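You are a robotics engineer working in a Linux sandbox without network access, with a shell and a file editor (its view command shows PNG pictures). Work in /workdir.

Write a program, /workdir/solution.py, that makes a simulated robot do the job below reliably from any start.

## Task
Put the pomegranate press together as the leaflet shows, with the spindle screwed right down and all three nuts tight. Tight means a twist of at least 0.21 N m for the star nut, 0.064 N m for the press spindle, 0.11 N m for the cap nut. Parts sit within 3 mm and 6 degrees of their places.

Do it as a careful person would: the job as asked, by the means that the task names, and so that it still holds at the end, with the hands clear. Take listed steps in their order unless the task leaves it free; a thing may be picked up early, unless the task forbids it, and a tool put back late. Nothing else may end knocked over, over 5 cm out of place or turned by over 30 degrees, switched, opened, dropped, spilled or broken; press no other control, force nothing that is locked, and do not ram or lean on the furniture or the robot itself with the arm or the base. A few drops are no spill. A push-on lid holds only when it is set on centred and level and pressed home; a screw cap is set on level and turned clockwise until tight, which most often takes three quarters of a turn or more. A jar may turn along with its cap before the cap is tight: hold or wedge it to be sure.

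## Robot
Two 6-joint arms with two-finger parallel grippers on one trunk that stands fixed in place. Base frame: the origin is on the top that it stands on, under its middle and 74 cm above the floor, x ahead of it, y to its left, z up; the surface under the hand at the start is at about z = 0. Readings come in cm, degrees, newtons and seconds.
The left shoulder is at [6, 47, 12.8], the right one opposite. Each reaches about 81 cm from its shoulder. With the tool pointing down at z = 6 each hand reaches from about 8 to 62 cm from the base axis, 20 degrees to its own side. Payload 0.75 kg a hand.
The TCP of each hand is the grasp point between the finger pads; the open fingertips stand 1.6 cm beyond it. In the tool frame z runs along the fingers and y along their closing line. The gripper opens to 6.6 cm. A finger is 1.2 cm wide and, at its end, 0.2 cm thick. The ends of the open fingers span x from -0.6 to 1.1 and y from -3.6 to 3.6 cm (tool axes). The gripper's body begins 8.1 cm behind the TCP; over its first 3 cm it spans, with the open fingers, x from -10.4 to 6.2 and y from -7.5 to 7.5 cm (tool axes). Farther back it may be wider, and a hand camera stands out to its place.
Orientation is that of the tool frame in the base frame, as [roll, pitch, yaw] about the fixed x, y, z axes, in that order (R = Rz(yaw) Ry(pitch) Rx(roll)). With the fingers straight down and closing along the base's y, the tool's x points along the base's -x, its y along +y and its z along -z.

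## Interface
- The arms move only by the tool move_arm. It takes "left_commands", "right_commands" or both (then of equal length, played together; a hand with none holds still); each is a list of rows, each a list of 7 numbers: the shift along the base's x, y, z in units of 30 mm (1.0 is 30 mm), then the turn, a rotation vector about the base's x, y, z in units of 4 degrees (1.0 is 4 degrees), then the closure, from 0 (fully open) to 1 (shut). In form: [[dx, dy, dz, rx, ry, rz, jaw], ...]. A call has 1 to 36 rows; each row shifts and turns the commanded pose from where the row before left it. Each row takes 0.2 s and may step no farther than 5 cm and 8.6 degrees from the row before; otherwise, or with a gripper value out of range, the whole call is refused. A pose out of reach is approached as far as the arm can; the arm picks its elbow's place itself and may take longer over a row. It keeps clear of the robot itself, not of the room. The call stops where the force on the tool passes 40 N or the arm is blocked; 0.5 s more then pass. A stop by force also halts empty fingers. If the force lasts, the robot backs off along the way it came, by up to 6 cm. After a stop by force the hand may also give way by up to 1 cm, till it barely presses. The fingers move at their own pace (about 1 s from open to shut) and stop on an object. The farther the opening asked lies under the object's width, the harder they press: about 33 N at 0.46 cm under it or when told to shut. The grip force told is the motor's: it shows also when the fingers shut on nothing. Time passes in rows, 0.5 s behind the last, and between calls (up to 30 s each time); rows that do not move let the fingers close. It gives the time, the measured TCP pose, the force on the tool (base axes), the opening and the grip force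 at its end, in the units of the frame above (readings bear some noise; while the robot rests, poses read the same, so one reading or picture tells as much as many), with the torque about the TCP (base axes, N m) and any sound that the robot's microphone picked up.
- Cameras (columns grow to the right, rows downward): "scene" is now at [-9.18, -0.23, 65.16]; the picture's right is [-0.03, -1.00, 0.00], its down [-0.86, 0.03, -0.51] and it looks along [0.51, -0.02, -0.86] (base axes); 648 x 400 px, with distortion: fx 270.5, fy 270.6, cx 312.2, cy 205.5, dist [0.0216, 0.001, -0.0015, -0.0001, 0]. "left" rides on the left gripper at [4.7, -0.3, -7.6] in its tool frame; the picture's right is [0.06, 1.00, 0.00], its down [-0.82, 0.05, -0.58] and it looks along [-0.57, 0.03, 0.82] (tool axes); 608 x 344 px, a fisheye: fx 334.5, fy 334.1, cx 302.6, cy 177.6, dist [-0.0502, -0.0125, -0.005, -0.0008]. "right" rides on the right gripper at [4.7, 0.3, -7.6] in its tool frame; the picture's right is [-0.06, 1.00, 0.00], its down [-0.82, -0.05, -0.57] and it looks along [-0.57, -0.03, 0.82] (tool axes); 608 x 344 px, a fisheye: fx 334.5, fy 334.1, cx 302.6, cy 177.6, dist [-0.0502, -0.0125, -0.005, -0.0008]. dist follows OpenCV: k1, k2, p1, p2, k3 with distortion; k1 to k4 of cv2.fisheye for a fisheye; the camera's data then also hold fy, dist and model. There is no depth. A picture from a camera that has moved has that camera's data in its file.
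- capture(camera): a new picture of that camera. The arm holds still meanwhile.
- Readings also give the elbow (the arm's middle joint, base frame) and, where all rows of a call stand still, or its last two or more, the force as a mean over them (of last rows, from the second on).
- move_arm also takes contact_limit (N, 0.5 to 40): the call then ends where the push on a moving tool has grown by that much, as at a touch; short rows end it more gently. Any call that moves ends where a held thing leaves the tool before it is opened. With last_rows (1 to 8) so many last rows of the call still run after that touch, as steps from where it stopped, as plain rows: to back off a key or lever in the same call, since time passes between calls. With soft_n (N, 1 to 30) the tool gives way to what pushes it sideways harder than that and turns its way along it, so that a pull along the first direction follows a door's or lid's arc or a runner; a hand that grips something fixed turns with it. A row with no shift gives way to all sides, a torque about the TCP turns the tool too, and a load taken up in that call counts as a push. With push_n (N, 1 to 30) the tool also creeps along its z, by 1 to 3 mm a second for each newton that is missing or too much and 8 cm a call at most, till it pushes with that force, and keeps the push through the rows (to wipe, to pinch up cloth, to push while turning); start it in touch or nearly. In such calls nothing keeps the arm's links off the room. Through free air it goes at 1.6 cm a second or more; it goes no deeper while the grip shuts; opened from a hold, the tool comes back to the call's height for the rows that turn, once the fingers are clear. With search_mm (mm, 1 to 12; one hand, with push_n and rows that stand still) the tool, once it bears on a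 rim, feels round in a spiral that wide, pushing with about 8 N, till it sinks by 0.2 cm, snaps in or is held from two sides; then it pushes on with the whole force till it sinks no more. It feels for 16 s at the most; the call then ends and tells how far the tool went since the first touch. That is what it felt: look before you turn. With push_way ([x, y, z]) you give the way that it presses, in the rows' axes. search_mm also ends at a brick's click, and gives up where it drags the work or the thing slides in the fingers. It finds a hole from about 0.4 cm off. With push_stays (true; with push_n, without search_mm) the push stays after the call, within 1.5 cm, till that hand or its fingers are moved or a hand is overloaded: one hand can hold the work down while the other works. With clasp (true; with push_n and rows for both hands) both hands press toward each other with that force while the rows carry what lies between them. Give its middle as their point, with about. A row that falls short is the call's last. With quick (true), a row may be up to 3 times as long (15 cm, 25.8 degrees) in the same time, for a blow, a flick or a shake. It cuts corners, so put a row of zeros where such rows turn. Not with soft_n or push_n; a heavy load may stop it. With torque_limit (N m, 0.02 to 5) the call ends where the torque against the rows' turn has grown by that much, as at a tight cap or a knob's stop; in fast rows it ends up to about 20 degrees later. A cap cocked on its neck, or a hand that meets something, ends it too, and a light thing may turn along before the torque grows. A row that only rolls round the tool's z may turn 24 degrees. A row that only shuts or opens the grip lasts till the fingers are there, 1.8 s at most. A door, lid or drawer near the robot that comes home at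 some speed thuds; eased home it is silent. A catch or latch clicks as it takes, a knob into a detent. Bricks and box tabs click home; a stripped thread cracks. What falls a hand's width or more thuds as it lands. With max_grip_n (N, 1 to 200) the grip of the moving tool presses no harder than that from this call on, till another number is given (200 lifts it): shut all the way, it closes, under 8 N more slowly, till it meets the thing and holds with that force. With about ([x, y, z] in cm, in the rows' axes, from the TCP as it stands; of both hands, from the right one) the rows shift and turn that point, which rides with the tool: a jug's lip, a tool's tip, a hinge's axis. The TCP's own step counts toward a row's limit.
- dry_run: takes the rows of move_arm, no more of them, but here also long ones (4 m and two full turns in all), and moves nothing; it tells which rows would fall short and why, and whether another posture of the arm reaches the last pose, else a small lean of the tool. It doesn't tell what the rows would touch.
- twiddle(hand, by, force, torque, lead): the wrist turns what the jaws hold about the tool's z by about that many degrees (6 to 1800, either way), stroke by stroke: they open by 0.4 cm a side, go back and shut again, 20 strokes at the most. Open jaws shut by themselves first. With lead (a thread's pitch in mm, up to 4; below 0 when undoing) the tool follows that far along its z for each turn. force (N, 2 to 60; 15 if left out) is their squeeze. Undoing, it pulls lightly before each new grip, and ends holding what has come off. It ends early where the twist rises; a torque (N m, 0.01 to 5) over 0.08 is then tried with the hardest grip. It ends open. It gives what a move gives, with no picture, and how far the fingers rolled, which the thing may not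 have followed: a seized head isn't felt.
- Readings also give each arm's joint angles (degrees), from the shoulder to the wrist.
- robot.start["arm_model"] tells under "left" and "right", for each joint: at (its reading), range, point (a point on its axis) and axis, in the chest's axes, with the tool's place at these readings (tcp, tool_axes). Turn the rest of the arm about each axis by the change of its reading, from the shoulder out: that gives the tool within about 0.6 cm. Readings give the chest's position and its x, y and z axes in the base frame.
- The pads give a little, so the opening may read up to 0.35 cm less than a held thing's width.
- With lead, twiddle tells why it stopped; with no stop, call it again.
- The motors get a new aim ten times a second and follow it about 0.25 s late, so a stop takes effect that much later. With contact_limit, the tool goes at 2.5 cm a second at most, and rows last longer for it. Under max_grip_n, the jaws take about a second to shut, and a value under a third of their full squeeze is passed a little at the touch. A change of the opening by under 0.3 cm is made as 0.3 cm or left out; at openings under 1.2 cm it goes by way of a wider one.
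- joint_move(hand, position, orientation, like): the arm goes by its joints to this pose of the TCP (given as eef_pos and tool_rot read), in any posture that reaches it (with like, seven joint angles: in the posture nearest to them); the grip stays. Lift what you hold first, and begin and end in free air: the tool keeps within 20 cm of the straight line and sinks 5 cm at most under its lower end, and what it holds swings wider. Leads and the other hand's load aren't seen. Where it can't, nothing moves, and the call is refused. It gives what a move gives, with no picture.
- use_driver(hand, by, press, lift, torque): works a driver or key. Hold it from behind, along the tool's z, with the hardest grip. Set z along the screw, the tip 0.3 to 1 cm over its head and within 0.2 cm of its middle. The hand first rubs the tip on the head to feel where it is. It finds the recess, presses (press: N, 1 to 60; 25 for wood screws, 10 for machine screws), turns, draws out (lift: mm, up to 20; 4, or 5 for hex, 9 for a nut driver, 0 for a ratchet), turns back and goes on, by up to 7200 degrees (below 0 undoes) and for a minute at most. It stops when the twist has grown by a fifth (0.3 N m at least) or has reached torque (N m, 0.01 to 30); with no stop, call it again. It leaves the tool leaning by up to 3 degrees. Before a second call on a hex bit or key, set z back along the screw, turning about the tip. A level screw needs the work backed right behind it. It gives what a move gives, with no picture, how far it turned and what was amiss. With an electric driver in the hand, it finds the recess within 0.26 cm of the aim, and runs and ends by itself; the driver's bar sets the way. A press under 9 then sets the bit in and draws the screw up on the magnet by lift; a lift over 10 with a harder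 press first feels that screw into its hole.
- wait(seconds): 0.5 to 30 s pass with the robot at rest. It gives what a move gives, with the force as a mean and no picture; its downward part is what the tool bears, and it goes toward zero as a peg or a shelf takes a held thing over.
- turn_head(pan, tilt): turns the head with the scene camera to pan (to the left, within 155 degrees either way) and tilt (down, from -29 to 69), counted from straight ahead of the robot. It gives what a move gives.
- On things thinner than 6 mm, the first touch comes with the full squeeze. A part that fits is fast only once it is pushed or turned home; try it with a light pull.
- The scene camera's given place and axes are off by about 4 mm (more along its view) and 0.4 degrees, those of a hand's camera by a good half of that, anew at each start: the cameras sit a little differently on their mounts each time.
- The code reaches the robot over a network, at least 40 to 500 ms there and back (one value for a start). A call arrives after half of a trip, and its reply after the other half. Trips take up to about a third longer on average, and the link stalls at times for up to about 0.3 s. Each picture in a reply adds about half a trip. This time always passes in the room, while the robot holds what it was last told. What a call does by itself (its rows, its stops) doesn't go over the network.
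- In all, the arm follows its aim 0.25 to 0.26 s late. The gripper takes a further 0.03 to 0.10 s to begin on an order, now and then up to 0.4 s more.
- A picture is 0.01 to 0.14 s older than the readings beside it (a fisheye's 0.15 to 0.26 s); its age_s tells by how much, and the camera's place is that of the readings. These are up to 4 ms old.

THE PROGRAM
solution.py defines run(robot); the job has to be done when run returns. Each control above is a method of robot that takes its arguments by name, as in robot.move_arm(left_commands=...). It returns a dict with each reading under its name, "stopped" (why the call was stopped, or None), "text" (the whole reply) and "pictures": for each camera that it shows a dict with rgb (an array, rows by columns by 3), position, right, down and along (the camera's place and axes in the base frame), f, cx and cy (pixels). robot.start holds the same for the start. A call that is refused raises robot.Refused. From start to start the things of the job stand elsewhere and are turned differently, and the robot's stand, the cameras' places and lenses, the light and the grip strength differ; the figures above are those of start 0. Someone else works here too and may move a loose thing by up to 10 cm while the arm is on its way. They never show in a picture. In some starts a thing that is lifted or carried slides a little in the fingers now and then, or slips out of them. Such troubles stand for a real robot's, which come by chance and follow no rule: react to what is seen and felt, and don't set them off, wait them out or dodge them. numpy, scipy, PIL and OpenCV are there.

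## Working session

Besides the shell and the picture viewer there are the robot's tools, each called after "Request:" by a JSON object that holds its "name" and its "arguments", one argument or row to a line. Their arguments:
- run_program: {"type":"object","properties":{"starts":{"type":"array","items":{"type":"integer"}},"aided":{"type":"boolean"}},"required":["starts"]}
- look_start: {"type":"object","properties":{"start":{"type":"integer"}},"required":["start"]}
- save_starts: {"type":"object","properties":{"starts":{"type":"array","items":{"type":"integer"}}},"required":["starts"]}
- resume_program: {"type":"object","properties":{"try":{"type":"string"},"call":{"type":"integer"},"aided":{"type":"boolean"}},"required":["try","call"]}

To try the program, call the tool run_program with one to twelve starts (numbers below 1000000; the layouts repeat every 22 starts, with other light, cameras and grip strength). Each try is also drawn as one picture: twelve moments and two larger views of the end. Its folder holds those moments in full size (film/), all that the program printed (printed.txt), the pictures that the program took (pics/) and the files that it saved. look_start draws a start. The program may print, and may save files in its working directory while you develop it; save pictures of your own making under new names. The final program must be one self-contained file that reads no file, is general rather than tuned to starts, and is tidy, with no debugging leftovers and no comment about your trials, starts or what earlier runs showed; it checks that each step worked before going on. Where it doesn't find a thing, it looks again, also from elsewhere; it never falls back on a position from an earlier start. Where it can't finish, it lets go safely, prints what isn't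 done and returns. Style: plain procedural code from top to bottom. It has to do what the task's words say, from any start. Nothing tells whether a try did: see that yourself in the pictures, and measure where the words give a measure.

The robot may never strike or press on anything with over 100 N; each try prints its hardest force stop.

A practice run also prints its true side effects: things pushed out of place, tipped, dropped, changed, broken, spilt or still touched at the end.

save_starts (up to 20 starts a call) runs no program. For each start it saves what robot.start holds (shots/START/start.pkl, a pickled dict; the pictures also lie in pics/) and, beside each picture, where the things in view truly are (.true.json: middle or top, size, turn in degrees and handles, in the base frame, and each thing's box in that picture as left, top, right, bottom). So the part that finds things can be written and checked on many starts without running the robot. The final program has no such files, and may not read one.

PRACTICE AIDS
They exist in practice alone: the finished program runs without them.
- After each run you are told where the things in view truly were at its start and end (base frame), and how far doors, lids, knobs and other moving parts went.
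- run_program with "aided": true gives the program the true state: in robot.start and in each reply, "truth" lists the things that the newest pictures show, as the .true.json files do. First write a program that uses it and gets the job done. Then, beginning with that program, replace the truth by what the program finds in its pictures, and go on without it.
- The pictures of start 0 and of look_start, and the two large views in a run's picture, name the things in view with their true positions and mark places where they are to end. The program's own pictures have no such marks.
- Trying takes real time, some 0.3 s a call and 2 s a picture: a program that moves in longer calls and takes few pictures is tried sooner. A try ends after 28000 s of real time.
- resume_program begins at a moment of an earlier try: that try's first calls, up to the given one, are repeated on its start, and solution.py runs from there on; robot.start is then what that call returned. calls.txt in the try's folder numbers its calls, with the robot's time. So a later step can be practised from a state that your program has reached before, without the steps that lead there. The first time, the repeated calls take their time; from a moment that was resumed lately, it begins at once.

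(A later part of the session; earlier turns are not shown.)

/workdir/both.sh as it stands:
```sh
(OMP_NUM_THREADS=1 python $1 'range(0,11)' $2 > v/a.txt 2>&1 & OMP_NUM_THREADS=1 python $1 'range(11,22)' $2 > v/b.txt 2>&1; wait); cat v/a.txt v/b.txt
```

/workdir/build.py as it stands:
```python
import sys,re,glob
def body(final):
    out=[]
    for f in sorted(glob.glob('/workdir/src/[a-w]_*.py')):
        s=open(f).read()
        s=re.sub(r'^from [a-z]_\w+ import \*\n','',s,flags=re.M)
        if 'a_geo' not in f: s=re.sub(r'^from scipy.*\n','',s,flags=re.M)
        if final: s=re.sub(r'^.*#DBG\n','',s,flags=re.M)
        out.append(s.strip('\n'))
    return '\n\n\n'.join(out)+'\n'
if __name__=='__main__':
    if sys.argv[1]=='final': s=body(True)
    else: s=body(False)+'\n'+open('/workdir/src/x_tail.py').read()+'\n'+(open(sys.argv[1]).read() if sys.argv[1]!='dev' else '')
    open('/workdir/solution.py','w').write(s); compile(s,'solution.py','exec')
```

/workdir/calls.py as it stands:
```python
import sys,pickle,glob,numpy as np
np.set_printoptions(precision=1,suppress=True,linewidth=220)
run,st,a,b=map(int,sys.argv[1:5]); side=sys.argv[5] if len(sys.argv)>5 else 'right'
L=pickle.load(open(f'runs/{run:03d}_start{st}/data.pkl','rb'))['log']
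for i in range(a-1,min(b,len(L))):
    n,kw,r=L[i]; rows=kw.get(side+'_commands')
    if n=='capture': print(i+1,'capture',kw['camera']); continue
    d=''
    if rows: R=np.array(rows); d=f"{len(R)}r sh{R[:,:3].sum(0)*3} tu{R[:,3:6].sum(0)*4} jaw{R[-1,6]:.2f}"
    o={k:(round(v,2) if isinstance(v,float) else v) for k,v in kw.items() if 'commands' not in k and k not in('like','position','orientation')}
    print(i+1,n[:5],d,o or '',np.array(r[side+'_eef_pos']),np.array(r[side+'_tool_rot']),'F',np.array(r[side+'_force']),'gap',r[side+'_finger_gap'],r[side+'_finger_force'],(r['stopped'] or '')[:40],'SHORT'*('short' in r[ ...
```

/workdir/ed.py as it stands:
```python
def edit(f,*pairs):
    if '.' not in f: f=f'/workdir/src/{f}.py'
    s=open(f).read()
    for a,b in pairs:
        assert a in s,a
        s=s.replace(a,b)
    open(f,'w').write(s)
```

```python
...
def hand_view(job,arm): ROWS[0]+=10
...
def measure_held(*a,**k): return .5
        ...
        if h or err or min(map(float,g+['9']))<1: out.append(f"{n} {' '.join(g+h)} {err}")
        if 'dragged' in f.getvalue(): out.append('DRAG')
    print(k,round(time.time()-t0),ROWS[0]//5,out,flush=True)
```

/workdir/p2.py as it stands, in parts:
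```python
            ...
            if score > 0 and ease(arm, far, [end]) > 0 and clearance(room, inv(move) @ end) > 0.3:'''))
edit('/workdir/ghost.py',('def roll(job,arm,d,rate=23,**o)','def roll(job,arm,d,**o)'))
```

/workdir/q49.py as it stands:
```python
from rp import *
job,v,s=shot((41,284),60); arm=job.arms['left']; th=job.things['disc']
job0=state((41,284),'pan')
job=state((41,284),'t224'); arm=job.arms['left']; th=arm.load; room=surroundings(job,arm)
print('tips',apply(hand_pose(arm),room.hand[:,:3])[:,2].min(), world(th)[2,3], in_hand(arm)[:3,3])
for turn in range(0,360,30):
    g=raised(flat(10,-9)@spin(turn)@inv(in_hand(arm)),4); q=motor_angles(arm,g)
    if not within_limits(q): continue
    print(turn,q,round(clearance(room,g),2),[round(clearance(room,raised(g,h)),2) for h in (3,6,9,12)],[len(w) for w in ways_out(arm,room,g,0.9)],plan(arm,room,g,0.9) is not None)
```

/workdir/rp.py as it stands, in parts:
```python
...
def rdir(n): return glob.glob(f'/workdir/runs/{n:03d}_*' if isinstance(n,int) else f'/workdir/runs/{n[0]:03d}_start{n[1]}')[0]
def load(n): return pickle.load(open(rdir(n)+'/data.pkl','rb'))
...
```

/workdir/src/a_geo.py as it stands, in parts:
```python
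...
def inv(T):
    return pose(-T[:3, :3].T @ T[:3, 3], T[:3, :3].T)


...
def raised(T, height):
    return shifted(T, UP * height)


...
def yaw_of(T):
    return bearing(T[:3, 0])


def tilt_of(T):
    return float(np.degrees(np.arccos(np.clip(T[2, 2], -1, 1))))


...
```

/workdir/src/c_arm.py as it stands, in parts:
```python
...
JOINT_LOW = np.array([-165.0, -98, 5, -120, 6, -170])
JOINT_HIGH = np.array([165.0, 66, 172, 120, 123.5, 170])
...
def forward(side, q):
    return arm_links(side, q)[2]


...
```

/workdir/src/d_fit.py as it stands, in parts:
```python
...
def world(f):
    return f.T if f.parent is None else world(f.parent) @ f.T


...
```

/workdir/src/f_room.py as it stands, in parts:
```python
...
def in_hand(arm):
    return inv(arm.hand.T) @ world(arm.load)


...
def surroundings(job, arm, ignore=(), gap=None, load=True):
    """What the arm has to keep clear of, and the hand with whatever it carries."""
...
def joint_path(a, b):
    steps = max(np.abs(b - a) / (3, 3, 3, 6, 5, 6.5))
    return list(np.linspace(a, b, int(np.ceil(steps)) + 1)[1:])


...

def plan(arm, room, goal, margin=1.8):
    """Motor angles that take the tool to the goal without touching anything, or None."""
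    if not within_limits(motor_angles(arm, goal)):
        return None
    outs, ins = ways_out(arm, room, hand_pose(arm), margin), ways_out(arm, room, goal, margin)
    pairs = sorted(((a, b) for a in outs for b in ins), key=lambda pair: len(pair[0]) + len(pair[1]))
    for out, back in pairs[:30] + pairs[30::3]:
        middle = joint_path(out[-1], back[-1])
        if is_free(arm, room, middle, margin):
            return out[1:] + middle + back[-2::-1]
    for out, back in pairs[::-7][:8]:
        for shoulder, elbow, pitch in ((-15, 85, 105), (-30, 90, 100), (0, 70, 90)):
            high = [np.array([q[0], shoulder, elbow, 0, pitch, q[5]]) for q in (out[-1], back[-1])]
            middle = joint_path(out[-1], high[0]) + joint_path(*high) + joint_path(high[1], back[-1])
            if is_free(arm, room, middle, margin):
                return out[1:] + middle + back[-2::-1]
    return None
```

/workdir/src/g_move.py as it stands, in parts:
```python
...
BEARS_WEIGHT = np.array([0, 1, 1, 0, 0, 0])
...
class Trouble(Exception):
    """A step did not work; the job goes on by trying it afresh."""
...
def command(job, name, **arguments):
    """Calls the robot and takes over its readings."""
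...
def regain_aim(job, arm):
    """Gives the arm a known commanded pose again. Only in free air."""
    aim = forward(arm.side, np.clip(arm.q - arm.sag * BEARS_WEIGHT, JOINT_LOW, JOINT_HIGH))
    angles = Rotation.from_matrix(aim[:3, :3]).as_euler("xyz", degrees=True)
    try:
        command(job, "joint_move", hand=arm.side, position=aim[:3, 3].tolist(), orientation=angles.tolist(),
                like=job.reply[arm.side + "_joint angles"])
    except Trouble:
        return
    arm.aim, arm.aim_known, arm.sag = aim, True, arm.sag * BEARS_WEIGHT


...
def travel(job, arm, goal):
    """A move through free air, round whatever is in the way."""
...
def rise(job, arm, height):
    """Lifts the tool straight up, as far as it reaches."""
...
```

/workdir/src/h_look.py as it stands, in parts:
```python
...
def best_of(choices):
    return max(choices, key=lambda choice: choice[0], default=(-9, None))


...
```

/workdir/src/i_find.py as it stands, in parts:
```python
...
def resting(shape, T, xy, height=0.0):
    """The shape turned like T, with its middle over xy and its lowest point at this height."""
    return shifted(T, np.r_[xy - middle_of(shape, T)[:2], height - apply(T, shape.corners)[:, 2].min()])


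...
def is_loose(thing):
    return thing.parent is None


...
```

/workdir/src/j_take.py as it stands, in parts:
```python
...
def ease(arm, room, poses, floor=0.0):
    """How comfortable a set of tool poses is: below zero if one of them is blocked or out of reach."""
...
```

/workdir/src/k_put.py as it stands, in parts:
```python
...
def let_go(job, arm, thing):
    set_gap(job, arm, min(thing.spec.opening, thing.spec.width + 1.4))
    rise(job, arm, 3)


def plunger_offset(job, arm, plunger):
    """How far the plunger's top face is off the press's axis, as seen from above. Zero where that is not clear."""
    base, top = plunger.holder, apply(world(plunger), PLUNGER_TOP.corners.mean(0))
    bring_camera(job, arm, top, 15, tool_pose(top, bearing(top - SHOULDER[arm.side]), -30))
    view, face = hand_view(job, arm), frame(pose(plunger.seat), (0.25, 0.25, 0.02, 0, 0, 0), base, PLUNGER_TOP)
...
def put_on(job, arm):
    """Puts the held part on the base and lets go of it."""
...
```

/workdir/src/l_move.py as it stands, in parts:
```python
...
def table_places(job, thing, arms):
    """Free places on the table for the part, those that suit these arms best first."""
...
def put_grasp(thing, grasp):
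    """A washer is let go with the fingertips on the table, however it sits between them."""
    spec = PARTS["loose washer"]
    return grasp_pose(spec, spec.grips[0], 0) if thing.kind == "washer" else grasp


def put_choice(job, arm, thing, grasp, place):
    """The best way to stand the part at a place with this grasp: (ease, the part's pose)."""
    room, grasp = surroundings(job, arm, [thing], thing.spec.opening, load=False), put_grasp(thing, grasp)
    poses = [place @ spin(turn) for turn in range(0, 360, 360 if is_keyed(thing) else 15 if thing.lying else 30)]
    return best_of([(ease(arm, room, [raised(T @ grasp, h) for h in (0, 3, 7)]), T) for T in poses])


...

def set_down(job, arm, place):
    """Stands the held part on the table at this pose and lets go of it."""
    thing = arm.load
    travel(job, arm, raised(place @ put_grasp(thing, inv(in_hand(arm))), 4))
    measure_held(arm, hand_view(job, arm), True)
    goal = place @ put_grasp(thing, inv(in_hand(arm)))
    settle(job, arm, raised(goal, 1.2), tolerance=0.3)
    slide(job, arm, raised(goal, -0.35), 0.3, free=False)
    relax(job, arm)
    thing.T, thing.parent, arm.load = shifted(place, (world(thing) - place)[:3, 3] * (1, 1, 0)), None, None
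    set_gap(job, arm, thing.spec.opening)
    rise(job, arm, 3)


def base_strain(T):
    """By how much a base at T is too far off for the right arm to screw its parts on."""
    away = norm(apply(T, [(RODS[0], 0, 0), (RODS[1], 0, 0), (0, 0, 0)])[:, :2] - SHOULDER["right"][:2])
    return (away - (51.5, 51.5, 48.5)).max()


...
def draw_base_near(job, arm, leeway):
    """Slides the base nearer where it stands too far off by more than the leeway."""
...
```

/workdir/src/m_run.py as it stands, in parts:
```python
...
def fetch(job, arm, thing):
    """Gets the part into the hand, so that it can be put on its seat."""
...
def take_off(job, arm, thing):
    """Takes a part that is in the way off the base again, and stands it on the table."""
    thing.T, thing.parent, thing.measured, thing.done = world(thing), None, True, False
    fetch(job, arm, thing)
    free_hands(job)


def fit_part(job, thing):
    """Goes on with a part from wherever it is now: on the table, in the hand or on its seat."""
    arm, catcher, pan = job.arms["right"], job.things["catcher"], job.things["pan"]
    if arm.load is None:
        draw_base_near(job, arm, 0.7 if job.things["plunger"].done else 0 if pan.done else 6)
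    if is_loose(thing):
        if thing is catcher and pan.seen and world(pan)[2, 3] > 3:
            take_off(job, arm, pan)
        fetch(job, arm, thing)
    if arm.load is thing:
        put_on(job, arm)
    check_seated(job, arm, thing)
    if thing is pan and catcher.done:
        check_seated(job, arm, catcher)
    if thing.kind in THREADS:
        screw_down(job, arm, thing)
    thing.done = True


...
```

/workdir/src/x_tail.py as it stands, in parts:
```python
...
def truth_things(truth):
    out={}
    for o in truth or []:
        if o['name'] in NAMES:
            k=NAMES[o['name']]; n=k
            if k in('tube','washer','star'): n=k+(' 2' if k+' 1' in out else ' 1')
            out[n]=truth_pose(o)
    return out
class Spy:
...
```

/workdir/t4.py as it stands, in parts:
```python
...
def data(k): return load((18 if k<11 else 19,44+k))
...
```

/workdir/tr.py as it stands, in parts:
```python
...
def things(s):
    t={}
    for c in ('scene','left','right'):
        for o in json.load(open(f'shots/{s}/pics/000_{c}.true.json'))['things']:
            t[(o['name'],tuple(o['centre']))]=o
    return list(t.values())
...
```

View /workdir/v/o.png

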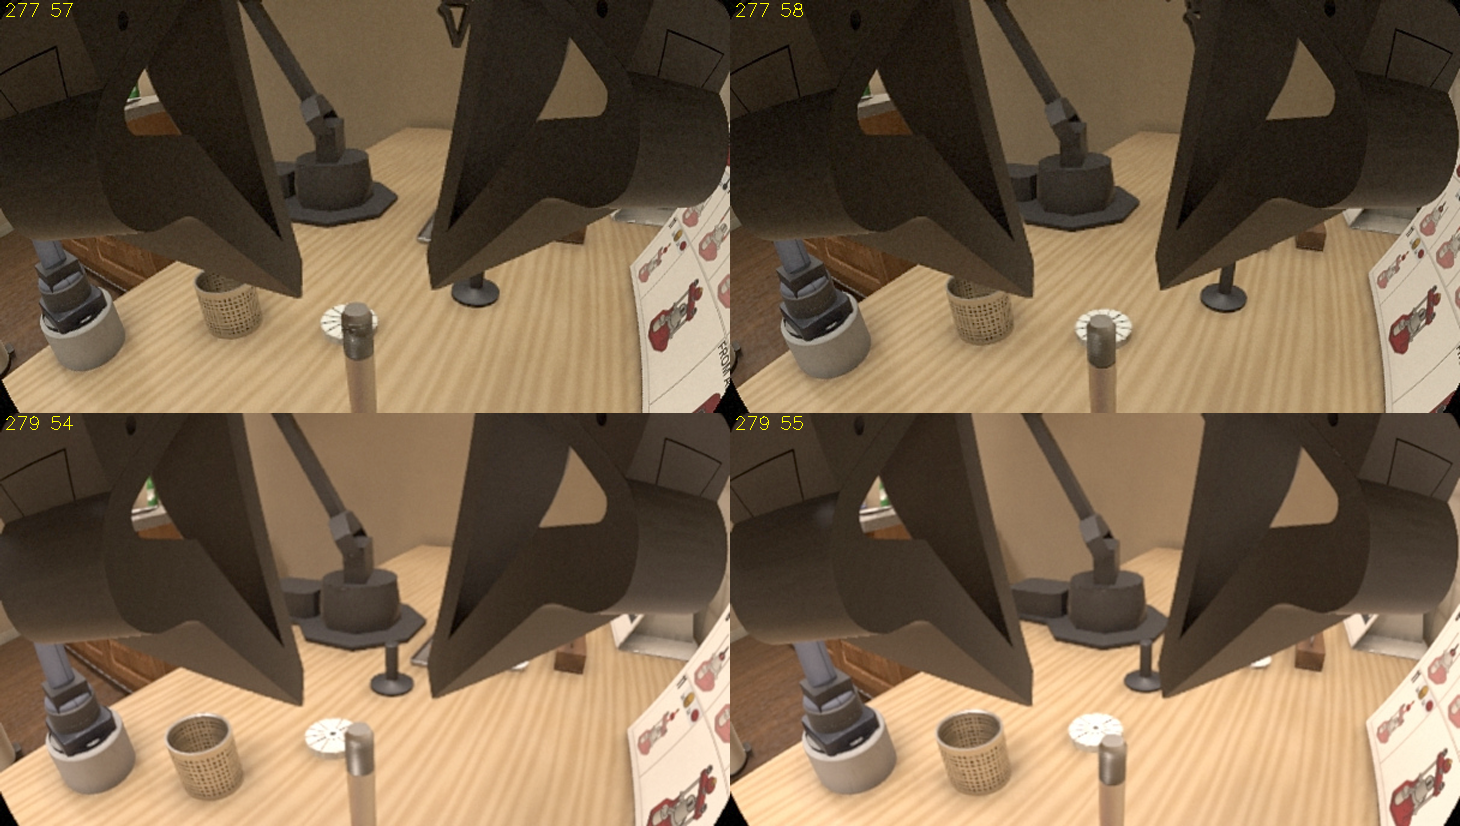

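```bash
cd /workdir && python - <<'EOF'
from rp import *
for st,ids in ((277,range(54,61)),(279,range(51,58))):
    for i in ids:
        s=pickle.load(open(rdir((41,st))+f'/shots/{i:03d}.pkl','rb')); T=truth_things(s['truth'])
        print(st,i,s['call'],s['cam'],{n:((inv(T['base'])@T[n])[:3,3].round(2).tolist(),round(tilt_of(T[n]))) for n in('cup','catcher','pan') if n in T and 'base' in T}, round(tilt_of(T['base']),1) if 'base' in T else '')
EOF
python calls.py 041 277 190 200 right | cut -c1-200; sed -n 70,86p runs/041_start277/log.txt | cut -c1-200; ls runs/041_start277/film
```

```text
277 54 195 right {'cup': ([-0.02, -8.3, 1.4], 0), 'catcher': ([0.08, -8.32, 3.7], 0), 'pan': ([0.08, 0.0, 6.2], 0)} 0.0
277 55 196 right {'cup': ([-0.02, -8.3, 1.4], 0), 'catcher': ([0.08, -8.32, 3.7], 0), 'pan': ([0.08, 0.0, 6.2], 0)} 0.0
277 56 199 right {'cup': ([-0.02, -8.3, 1.4], 0), 'catcher': ([0.08, -8.32, 3.7], 0), 'pan': ([0.08, 0.0, 6.2], 0)} 0.0
277 57 202 right {'cup': ([-0.02, -8.3, 1.4], 0), 'catcher': ([0.08, -8.32, 3.7], 0), 'pan': ([0.08, 0.0, 6.2], 0)} 0.0
277 58 210 right {'cup': ([-0.05, -8.34, 1.4], 0), 'catcher': ([0.4, -9.78, 5.52], 47), 'pan': ([0.05, 0.11, 6.2], 0)} 0.0
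277 59 214 left {'cup': ([-0.05, -8.34, 1.4], 0), 'catcher': ([0.4, -9.78, 5.52], 47), 'pan': ([0.05, 0.11, 6.2], 0)} 0.0
277 60 217 left {'cup': ([-0.05, -8.34, 1.4], 0), 'catcher': ([0.4, -9.78, 5.52], 47), 'pan': ([0.05, 0.11, 6.2], 0)} 0.0
279 51 182 right {'cup': ([-0.07, -8.44, 1.4], 0), 'catcher': ([0.05, -8.52, 3.7], 0), 'pan': ([0.01, 0.02, 6.2], 0)} 0.0
279 52 183 right {'cup': ([-0.07, -8.44, 1.4], 0), 'catcher': ([0.05, -8.52, 3.7], 0), 'pan': ([0.01, 0.02, 6.2], 0)} 0.0
279 53 185 right {'cup': ([-0.07, -8.44, 1.4], 0), 'catcher': ([0.05, -8.52, 3.7], 0), 'pan': ([0.01, 0.02, 6.2], 0)} 0.0
279 54 188 right {'cup': ([-0.07, -8.44, 1.4], 0), 'catcher': ([0.05, -8.52, 3.7], 0), 'pan': ([0.01, 0.02, 6.2], 0)} 0.0
279 55 196 right {'cup': ([0.19, -8.27, 1.71], 7), 'catcher': ([0.24, -8.69, 3.91], 7), 'pan': ([-0.14, 0.1, 6.2], 0)} 0.0
279 56 200 left {'cup': ([0.19, -8.27, 1.71], 7), 'catcher': ([0.24, -8.69, 3.91], 7), 'pan': ([-0.14, 0.1, 6.2], 0)} 0.0
279 57 203 left {'cup': ([0.19, -8.27, 1.71], 7), 'catcher': ([0.24, -8.69, 3.91], 7), 'pan': ([-0.14, 0.1, 6.2], 0)} 0.0
190 move_ 8r sh[-0.   0.  -1.6] tu[0.  0.  0.1] jaw1.00  [33.1 -5.5  9.7] [-178.    21.9 -137.4] F [0.1 2.3 1.2] gap 0.32 33.1  
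191 move_ 7r sh[ 0.  -0.  -1.2] tu[ 0.  0. -0.] jaw1.00  [33.2 -5.5  8.8] [-178.2   22.  -137.6] F [-0.7  1.1  4.3] gap 0.32 32.9  
192 move_ 1r sh[-0.1  0.3  1.6] tu[ 1.4 -0.8  0.5] jaw1.00  [33.2 -5.5  8.8] [-178.2   22.  -137.6] F [ 0.2  2.1 -2.7] gap 0.32 33.1  
193 move_ 2r sh[0. 0. 0.] tu[0. 0. 0.] jaw0.75 {'max_grip_n': 200} [33.1 -5.6  8.8] [-178.1   21.8 -137.6] F [-0.5  1.1 -1.5] gap 1.62 0.1  
194 move_ 9r sh[-0.1 -0.2  3. ] tu[-0.2  0.  -0.1] jaw0.75  [33.1 -5.6 12.2] [-178.1   22.  -137.6] F [-0.5 -1.9 -1.6] gap 1.62 0.0  
195 capture right
196 capture right
197 joint  {'hand': 'right'} [33.1 -5.7 12. ] [-178.    21.8 -137.5] F [2.4 4.9 0.5] gap 1.62 0.2  
198 move_ 8r sh[-7.8 -8.9  0.2] tu[-14.8  14.1  16.5] jaw0.75  [ 25.3 -14.8  13. ] [-179.8    1.9 -121.4] F [ 0.8  0.3 -1.8] gap 1.62 0.2  
199 capture right
200 move_ 2r sh[0. 0. 0.] tu[0. 0. 0.] jaw0.52 {'max_grip_n': 200} [ 25.2 -14.8  13. ] [-179.8    1.9 -121.4] F [ 0.4 -0.9 -0.8] gap 3.21 0.0  
   down 11.4 0 11.4 [-0.05  0.02] [3.8, 7.0, 0.2]
   held 0.33 18 [-0.01  0.    0.02 -0.01 -0.2  -0.18]
   threaded 0.33 [-1.32 -1.41] 1.1 | true [ 0.11  0.02 17.53] tilt 1 yaw -1 base [ 36.5  -9.4 -78. ]
   down 10.5 0.16 10.58 [0.02 0.03] [-1.7, -2.1, -1.8]
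   down 8.9 0 8.93 [-0.04  0.05] [4.0, 7.1, 0.1]
   down 7.3 0 7.29 [ 0.07 -0.02] [1.8, 1.0, 1.5]
   down 5.7 0 5.75 [0.02 0.08] [1.0, 2.2, 1.3]
   down 4.1 0 4.18 [0.   0.06] [1.1, 0.2, 1.5]
   down 2.5 0 2.76 [0.03 0.05] [0.3, 2.0, 1.6]
   down 0.9 0 1.06 [0.03 0.04] [0.1, 2.3, 1.2]
   down -0.3 0 0.15 [0.01 0.01] [-0.7, 1.1, 4.3]
  seated 0.41@0.09 0.25@0.30 0.16@0.46 [ 0.07 -0.01] | true [0.08 0.   6.2 ] tilt 0 yaw 0 base [ 36.5  -9.4 -78. ]
  seated 0.00@0.00 0.00@0.60 0.00@1.20 [0. 0.] | true [ 0.08 -8.32  3.7 ] tilt 0 yaw 165 base [ 36.5  -9.4 -78. ]
  seated 0.53@0.10 0.42@0.14 0.42@0.20 [-0.04 -0.03] | true [ 0.08 -8.32  3.7 ] tilt 0 yaw 165 base [ 36.5  -9.4 -78. ]
== pan call 199 shot 56 t=457.1
  dragged -6.8 [-2. -1.  0.] [ 36.18  -9.61 -77.75] [ 34.83 -10.15 -69.07] 0.49 [ 34.75  -9.93 -69.1 ] -0.7249338622149963
  grasp -9
00_0s.png
01_95s.png
02_165s.png
03_354s.png
04_698s.png
05_958s.png
06_1315s.png
07_1599s.png
08_2054s.png
09_2659s.png
10_2860s.png
11_3103s.png
```

```bash
cd /workdir && cat e12.py; cat > e13.py <<'EOF'
def exp(robot):
    L=pickle.load(open('/workdir/runs/041_start277/data.pkl','rb'))['log']
    def show(tag):
        T=truth_things(robot.capture(camera='scene')['truth'])
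        print(tag,{n:((inv(T['base'])@T[n])[:3,3].round(2).tolist(),round(tilt_of(T[n]))) for n in('cup','catcher','pan') if n in T}, T['base'][:3,3],round(tilt_of(T['base']),1),round(yaw_of(T['base'])))
    show('start')
    for k in range(203,210):
        name,kw,_=L[k-1]
        r=getattr(robot,name)(**kw); show(f"{k} {r['right_force']}")
def run(robot):
    robot=Spy(robot); exp(robot)
EOF
python build.py e13.py
```

```text
def exp(robot):
    job=restore(robot,'038_start234','plunger'); arm=job.arms['right']; pl=job.things['plunger']
    T=raised(hand_pose(arm),-3.35); grasp=inv(world(pl))@T; rng=np.random.default_rng(0)
    def look(side=0,dist=15,lean=-30):
        top=apply(world(pl),(0,0,5.8))
        bring_camera(job,arm,top,dist,tool_pose(top,bearing(top-SHOULDER['right'])+side,lean))
        print('LOOK',side,dist,lean,round(tilt_of(hand_pose(arm)@arm.mount)),SHOT[0]+1)
        return measure_seated(job,arm,pl,(0,),(0.2,0.2,0.05,0.3,0.3))
    for side,dist,lean in ((0,15,-30),(90,15,-30),(-90,15,-30),(0,20,-30),(0,15,0),(90,15,0),(-90,15,0)):
        try: look(side,dist,lean)
        except Trouble as e: print(e)
    for n in range(7):
        match,S=look()
        off=job.things['base'].T[:3,:3]@(np.r_[S[:2,3],0]-(rng.normal(0,.15,3)*(1,1,0) if n%2 else 0))
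        approach(job,arm,raised(T,3)); slide(job,arm,T,0.5); settle(job,arm,T,pl.spec.pinch,0.04)
        set_gap(job,arm,0,20); T=shifted(T,-off)
        settle(job,arm,raised(T,0.15),inv(grasp)[:3,3],0.04)
        print('CYCLE',n,off,miss(arm,T,inv(grasp)[:3,3]))
        set_gap(job,arm,3.0); rise(job,arm,3)
    look()
def run(robot): logged(exp,robot)
```

Request:
{"name": "resume_program", "arguments": {
  "try": "041_start277",
  "call": 202,
  "aided": true
}}

```text
start 277: the program ran to its end; ended at 486 s after 15 calls; force stops 0; side effects: none; picture: runs/042_start277/film.png
truly, at the start (base frame, cm): press base middle [33.2, -10.1, 9.5], turned -78.0 degrees; juice cup middle [19.3, -26.6, 2.0], turned -102.0 degrees; seed catcher middle [18.0, -18.4, 1.0], turned -105.0 degrees; juice pan middle [42.3, 12.9, 0.8], turned -88.0 degrees; drain disc middle [23.8, 17.0, 0.6], turned 157.0 degrees; press basket middle [12.3, 12.9, 2.8], turned -156.0 degrees; press plunger middle [34.2, 26.7, 2.9], turned -176.0 degrees; spacer tube middle [47.3, -25.2, 5.3], turned -91.0 degrees; spacer tube middle [47.2, -30.2, 5.3], turned -91.0 degrees; crossbar middle [34.5, -31.5, 0.9], turned -90.0 degrees; washer middle [47.0, -41.0, 1.7], turned -91.0 degrees; washer middle [46.9, -45.6, 1.7], turned -91.0 degrees; hand grip middle [24.1, -47.9, 0.6], turned 167.0 degrees; star nut middle [39.2, -25.4, 0.9], turned 94.0 degrees; star nut middle [40.4, -31.1, 0.9], turned -15.0 degrees; press spindle middle [60.7, -38.1, 1.3], turned 119.0 degrees
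truly, at the end (base frame, cm): press base middle [32.0, -11.0, 9.5], turned -69.0 degrees; juice cup middle [27.4, -12.8, 3.4], turned -141.0 degrees; seed catcher middle [27.5, -12.8, 4.7], turned 96.0 degrees; juice pan middle [33.8, -10.4, 7.0], turned -69.0 degrees; drain disc middle [23.8, 17.0, 0.6], turned 157.0 degrees; press basket middle [12.3, 12.9, 2.8], turned -156.0 degrees; press plunger middle [34.2, 26.7, 2.9], turned -176.0 degrees; spacer tube middle [47.3, -25.2, 5.3], turned -91.0 degrees; spacer tube middle [47.2, -30.2, 5.3], turned -91.0 degrees; crossbar middle [34.5, -31.5, 0.9], turned -90.0 degrees; hand grip middle [24.1, -47.9, 0.6], turned 167.0 degrees; star nut middle [39.2, -25.4, 0.9], turned 94.0 degrees; star nut middle [40.4, -31.1, 0.9], turned -15.0 degrees; press spindle middle [67.3, -41.1, 1.3], turned 86.0 degrees; cap nut middle [37.7, -47.7, 0.9], turned 36.0 degrees; glazed scallop middle [27.4, 52.2, 1.4], turned 90.0 degrees
start {'cup': ([-0.02, -8.3, 1.4], 0), 'catcher': ([0.08, -8.32, 3.7], 0), 'pan': ([0.08, 0.0, 6.2], 0)} [36.53 -9.39  0.  ] 0.0 -78
203 [3.0, 2.8, 1.9] {'cup': ([-0.02, -8.3, 1.4], 0), 'catcher': ([0.08, -8.32, 3.7], 0), 'pan': ([0.08, 0.0, 6.2], 0)} [36.53 -9.39  0.  ] 0.0 -78
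204 [5.1, 5.2, 0.3] {'cup': ([0.08, -8.32, 1.4], 0), 'catcher': ([0.08, -8.32, 3.7], 0), 'pan': ([0.08, 0.0, 6.2], 0)} [36.53 -9.39  0.  ] 0.0 -78
205 [4.8, 4.1, -0.7] {'cup': ([0.08, -8.32, 1.4], 0), 'catcher': ([0.08, -8.32, 3.7], 0), 'pan': ([0.08, 0.0, 6.2], 0)} [36.53 -9.39  0.  ] 0.0 -78
206 [8.7, 13.1, 0.4] {'cup': ([0.03, -8.34, 1.4], 0), 'catcher': ([0.07, -8.25, 3.7], 0), 'pan': ([0.08, 0.08, 6.2], 0)} [35.17 -9.78  0.  ] 0.0 -69
207 [5.2, 6.0, 0.2] {'cup': ([0.03, -8.34, 1.4], 0), 'catcher': ([0.07, -8.25, 3.7], 0), 'pan': ([0.08, 0.08, 6.2], 0)} [35.17 -9.78  0.  ] 0.0 -69
208 [2.8, 2.7, -1.3] {'cup': ([0.03, -8.34, 1.4], 0), 'catcher': ([0.07, -8.25, 3.7], 0), 'pan': ([0.08, 0.08, 6.2], 0)} [35.17 -9.78  0.  ] 0.0 -69
209 [0.5, 0.1, 0.0] {'cup': ([0.03, -8.34, 1.4], 0), 'catcher': ([0.07, -8.25, 3.7], 0), 'pan': ([0.08, 0.08, 6.2], 0)} [35.17 -9.78  0.  ] 0.0 -69
```

```bash
cd /workdir && cat > p3.py <<'EOF'
from ed import edit
edit('g_move',
('''    """Gives the arm a known commanded pose again. Only in free air."""
    aim = forward(arm.side, np.clip(arm.q - arm.sag * BEARS_WEIGHT, JOINT_LOW, JOINT_HIGH))
    angles = Rotation.from_matrix(aim[:3, :3]).as_euler("xyz", degrees=True)
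    try:
        command(job, "joint_move", hand=arm.side, position=aim[:3, 3].tolist(), orientation=angles.tolist(),
                like=job.reply[arm.side + "_joint angles"])
''','''    """Gives the arm a known commanded pose again, with its elbow clearly bent upward. Only in free air."""
    bend = max(20 - arm.q[2], 0) * np.array([0, -0.5, 1, 0, -0.5, 0])
    q = np.clip(arm.q + bend - arm.sag * BEARS_WEIGHT, JOINT_LOW, JOINT_HIGH)
    aim, like = forward(arm.side, q), np.array(job.reply[arm.side + "_joint angles"], float)
    angles, like[[1, 3, 5]] = Rotation.from_matrix(aim[:3, :3]).as_euler("xyz", degrees=True), q[[1, 2, 4]]
    try:
        command(job, "joint_move", hand=arm.side, position=aim[:3, 3].tolist(), orientation=angles.tolist(),
                like=like.tolist())
'''))
edit('f_room',
('''def plan(arm''','''def detours(a, b):
    """Pairs of postures by way of which an arm can get from a to b: over things, or round in front of the trunk."""
    high = [[np.array([q[0], shoulder, elbow, 0, pitch, q[5]]) for q in (a, b)]
            for shoulder, elbow, pitch in ((-15, 85, 105), (-30, 90, 100), (0, 70, 90))]
    return high + [[q * (share, 1, 1, 1, 1, 1) for q in (a, b)] for share in (0.88, 0.75)]


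def plan(arm'''),
('''        for shoulder, elbow, pitch in ((-15, 85, 105), (-30, 90, 100), (0, 70, 90)):
            high = [np.array([q[0], shoulder, elbow, 0, pitch, q[5]]) for q in (out[-1], back[-1])]
            middle = joint_path(out[-1], high[0]) + joint_path(*high) + joint_path(high[1], back[-1])
''','''        for first, second in detours(out[-1], back[-1]):
            middle = joint_path(out[-1], first) + joint_path(first, second) + joint_path(second, back[-1])
'''))
edit('l_move',
('''    return best_of([(ease(arm, room, [raised(T @ grasp, h) for h in (0, 3, 7)]), T) for T in poses])
''','''    floor = -0.5 if arm.load is thing else 0.0
    return best_of([(ease(arm, room, [raised(T @ grasp, h) for h in (0, 3, 7)], floor), T) for T in poses])
'''),
('''def set_down(job, arm, place):
    """Stands the held part on the table at this pose and lets go of it."""
    thing = arm.load
    travel(job, arm, raised(place @ put_grasp(thing, inv(in_hand(arm))), 4))
    measure_held(arm, hand_view(job, arm), True)
    goal = place @ put_grasp(thing, inv(in_hand(arm)))
''','''def put_pose(arm, place):
    return place @ put_grasp(arm.load, inv(in_hand(arm)))


def set_down(job, arm, place):
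    """Stands the held part on the table at this pose and lets go of it."""
    thing = arm.load
    travel(job, arm, raised(put_pose(arm, place), 4))
    measure_held(arm, hand_view(job, arm), True)
    goal = put_pose(arm, place)
'''),
('''def base_strain(T):''','''def put_aside(job, arm):
    """Puts the held part down on some free place: as it should stand if that can be done, else as it is held."""
    rise(job, arm, 3)
    thing, room = arm.load, surroundings(job, arm)
    places = table_places(job, thing, [arm])
    for place in places + [resting(thing.shape, world(thing), place[:2, 3]) for place in places]:
        score, place = put_choice(job, arm, thing, inv(in_hand(arm)), place)
        if score > 1 and plan(arm, room, raised(put_pose(arm, place), 4), 0.9):
            return set_down(job, arm, place)
    raise Trouble(f"there is no place to put the {thing.name} down")


def base_strain(T):'''))
edit('m_run',
('''            rise(job, arm, 3)
            for place in table_places(job, arm.load, [arm]):
                score, place = put_choice(job, arm, arm.load, inv(in_hand(arm)), place)
                if score > 1:
                    set_down(job, arm, place)
                    break
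''','''            put_aside(job, arm)
'''),
('''    if arm.load is None:
        draw_base_near(job, arm, 0.7 if job.things["plunger"].done else 0 if pan.done else 6)
''','''    draw_base_near(job, arm, 0)
'''),
('''    if is_loose(thing):
        if thing is catcher and pan.seen and world(pan)[2, 3] > 3:
            take_off(job, arm, pan)
        fetch(job, arm, thing)
    if arm.load is thing:
        put_on(job, arm)
''','''    if is_loose(thing):
        if thing is catcher and pan.seen and world(pan)[2, 3] > 3:
            take_off(job, arm, pan)
        fetch(job, arm, thing)
        put_on(job, arm)
'''),
('from wherever it is now: on the table, in the hand or on its seat.','from wherever it is now: on the table or on its seat.'))
edit('/workdir/ghost.py',("out.append('DRAG')","out.append('DRAG '+n+' '+str([l.split(']')[0][9:] for l in L if 'dragged' in l])+str(round(base_strain(job.things['base'].T),1)))"))
EOF
PYTHONPATH=/workdir python p3.py && python q49.py | cut -c1-150 | head -5 && time sh both.sh ghost.py
```

```text
tips 1.4993130252158444 1.499313025215844 [0.4  0.   1.77]
0 [-85.78  48.85  45.87  -0.58  84.11  61.5 ] 2.02 [2.02, 2.02, 2.02, -9.0] [4, 4, 4] False
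30 [-85.6   49.31  44.99  -0.72  84.48  31.71] 2.35 [2.35, 2.35, -9.0, -9.0] [4, 4, 4] True
60 [-85.36  49.41  44.8   -0.82  84.46   1.97] 2.9 [2.91, 2.89, -9.0, -9.0] [4, 4, 5] True
90 [-85.14  49.11  45.37  -0.84  84.05 -27.8 ] 1.19 [2.05, 3.05, -9.0, -9.0] [4, 4, 5, 9] True
0 17 1398 ['pan -9 l1.58(0.2 ', 'plunger -9 l2.0(1.6 ', 'spindle -9 r2.09(1.1 ', 'grip -9 r1.52(5.6 ']
1 21 1342 ['pan -0.58 l1.74(0.2 ', 'disc -9 l2.41(5.4 ', 'washer 1 0.27 r-9(1.6 ']
2 11 1257 ['grip -9 r1.43(5.6 ']
3 13 1235 ['plunger -9 l2.0(1.6 ']
4 14 1231 ['pan -9 l1.64(0.2 ']
5 27 1326 ['pan -0.6 l1.65(0.2 ', 'spindle 0.09 r2.04(1.1 ', 'grip -9 r1.74(5.6 ']
6 14 1273 ['pan -9 l1.68(0.2 ']
7 14 1307 ["DRAG cup [' -6.8 [-2.  0.  0.']-1.6", 'disc -9 l2.41(5.4 ', 'grip -9 r1.4(5.6 ']
8 16 1359 ['disc -9 l2.41(5.4 ', 'basket -9 l3.0(0.2 ', 'plunger -9 l2.0(1.6 ']
9 14 1221 ['spindle -9 r2.23(1.1 ']
10 16 1318 ['pan -9 l1.69(0.2 ', 'disc -9 l2.41(5.4 ']
11 13 1283 ['pan -9 l1.69(0.2 ', 'grip -9 r1.43(5.6 ']
12 16 1384 ["DRAG cup [' -6.8 [-7. -2.  0.']-0.9", 'pan -9 l1.64(0.2 ', 'spindle -9 r2.1(1.1 ', 'grip -9 r1.43(5.6 ']
13 19 1469 ["DRAG cup [' -6.8 [-3. -1.  0.']-1.2", 'pan -9 l1.74(0.2 ', 'disc -9 l2.41(5.4 ', 'plunger -9 l2.0(1.6 ', 'spindle -9 r2.15(2.6 ']
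14 26 1341 ['pan -0.79 l1.69(0.2 ', 'spindle 0.14 r2.29(1.1 ', 'grip -9 r1.63(5.6 ']
15 20 1329 ["DRAG cup [' -6.8 [-3. -3.  0.']-1.6", 'pan -9 l1.66(0.2 !!no free way to a pose [set_down]', 'disc -9 l2.41(5.4 ', 'plunger -9 l2.0(1.6 ', 'cap -9 r1.43(2.2 ']
16 31 1450 ["DRAG cup [' -6.8 [-3. -5.  0.']-1.5", 'pan -9 l1.7(0.2 ', 'disc -9 l2.41(5.4 ', 'plunger -9 l2.0(1.6 ', 'spindle -9 r0.36(1.1 ']
17 15 1319 ['pan -0.58 l1.69(0.2 ', 'disc -9 l2.41(5.4 ']
18 17 1381 ["DRAG cup [' -6.8 [-1. -4.  0.']-1.5", 'pan -9 l1.69(0.2 ', 'disc -9 l2.41(5.4 ', 'grip -9 r1.42(5.6 ']
19 14 1322 ['pan -9 l1.68(0.2 ', 'disc -9 l2.41(5.4 ']
20 22 1417 ['pan -9 l1.67(0.2 ', 'disc -9 l2.41(5.4 ', "DRAG plunger [' 6.8 [-9. -3.  0.']-1.6", 'spindle -9 r2.17(2.6 ']
21 14 1288 ['disc -9 l2.41(5.4 ', 'cap -9 r1.12(2.2 ']
real	3m32.017s
user	6m26.307s
sys	0m0.947s
```

```bash
cd /workdir; ls; wc -l src/*; cat build.py
```

```text
both.sh
build.py
calls.py
dv.py
e1.py
e10.py
e11.py
e12.py
e13.py
e2.py
e3.py
e4.py
e5.py
e6.py
e7.py
e8.py
e9.py
ed.py
fits
fm.py
ghost.py
hm.py
hm2.py
lg.py
lu.sh
lu0.py
lu1.py
lu2.py
m1.py
m2.py
m3.py
m4.py
mont.py
mt.py
mv.py
old
p1.py
p2.py
p3.py
pics
plot.py
q1.py
q10.py
q11.py
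q12.py
q13.py
q14.py
q15.py
q16.py
q17.py
q18.py
q19.py
q2.py
q20.py
q21.py
q22.py
q23.py
q24.py
q25.py
q26.py
q27.py
q28.py
q3.py
q30.py
q31.py
q32.py
q33.py
q34.py
q35.py
q36.py
q37.py
q38.py
q39.py
q4.py
q40.py
q41.py
q42.py
q43.py
q44.py
q45.py
q46.py
q47.py
q48.py
q49.py
q5.py
q50.py
q6.py
q7.py
q8.py
q9.py
rp.py
runs
shots
solution.py
sp0.py
sp1.py
sp2.py
sp3.py
sp4.py
sp5.py
sp6.py
sp7.py
src
st.py
stack.py
start0
t1.py
t2.py
t3.py
t4.py
t5.py
t6.py
t7.py
t_base.py
t_err.py
t_err2.py
t_fing.py
t_lag.py
t_p1.py
t_p2.py
t_parts.py
t_plan.py
tip.pkl
tk.py
top.py
tr.py
v
z1.py
z10.py
z11.py
z12.py
z13.py
z14.py
z2.py
z3.py
z4.py
z5.py
z6.py
z7.py
z8.py
z9.py
      0 src/__pycache__
    152 src/a_geo.py
    117 src/b_solid.py
     67 src/c_arm.py
    154 src/d_fit.py
    175 src/e_parts.py
    168 src/f_room.py
    232 src/g_move.py
    164 src/h_look.py
    477 src/i_find.py
    237 src/j_take.py
    438 src/k_put.py
    190 src/l_move.py
    187 src/m_run.py
     89 src/x_bot.py
     93 src/x_cal.py
     12 src/x_cam.py
     46 src/x_dev.py
     33 src/x_kin.py
     97 src/x_tail.py
     33 src/x_view.py
   3161 total
import sys,re,glob
def body(final):
    out=[]
    for f in sorted(glob.glob('/workdir/src/[a-w]_*.py')):
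        s=open(f).read()
        s=re.sub(r'^from [a-z]_\w+ import \*\n','',s,flags=re.M)
        if 'a_geo' not in f: s=re.sub(r'^from scipy.*\n','',s,flags=re.M)
        if final: s=re.sub(r'^.*#DBG\n','',s,flags=re.M)
        out.append(s.strip('\n'))
    return '\n\n\n'.join(out)+'\n'
if __name__=='__main__':
    if sys.argv[1]=='final': s=body(True)
    else: s=body(False)+'\n'+open('/workdir/src/x_tail.py').read()+'\n'+(open(sys.argv[1]).read() if sys.argv[1]!='dev' else '')
    open('/workdir/solution.py','w').write(s); compile(s,'solution.py','exec')wc: src/__pycache__: Is a directory
```

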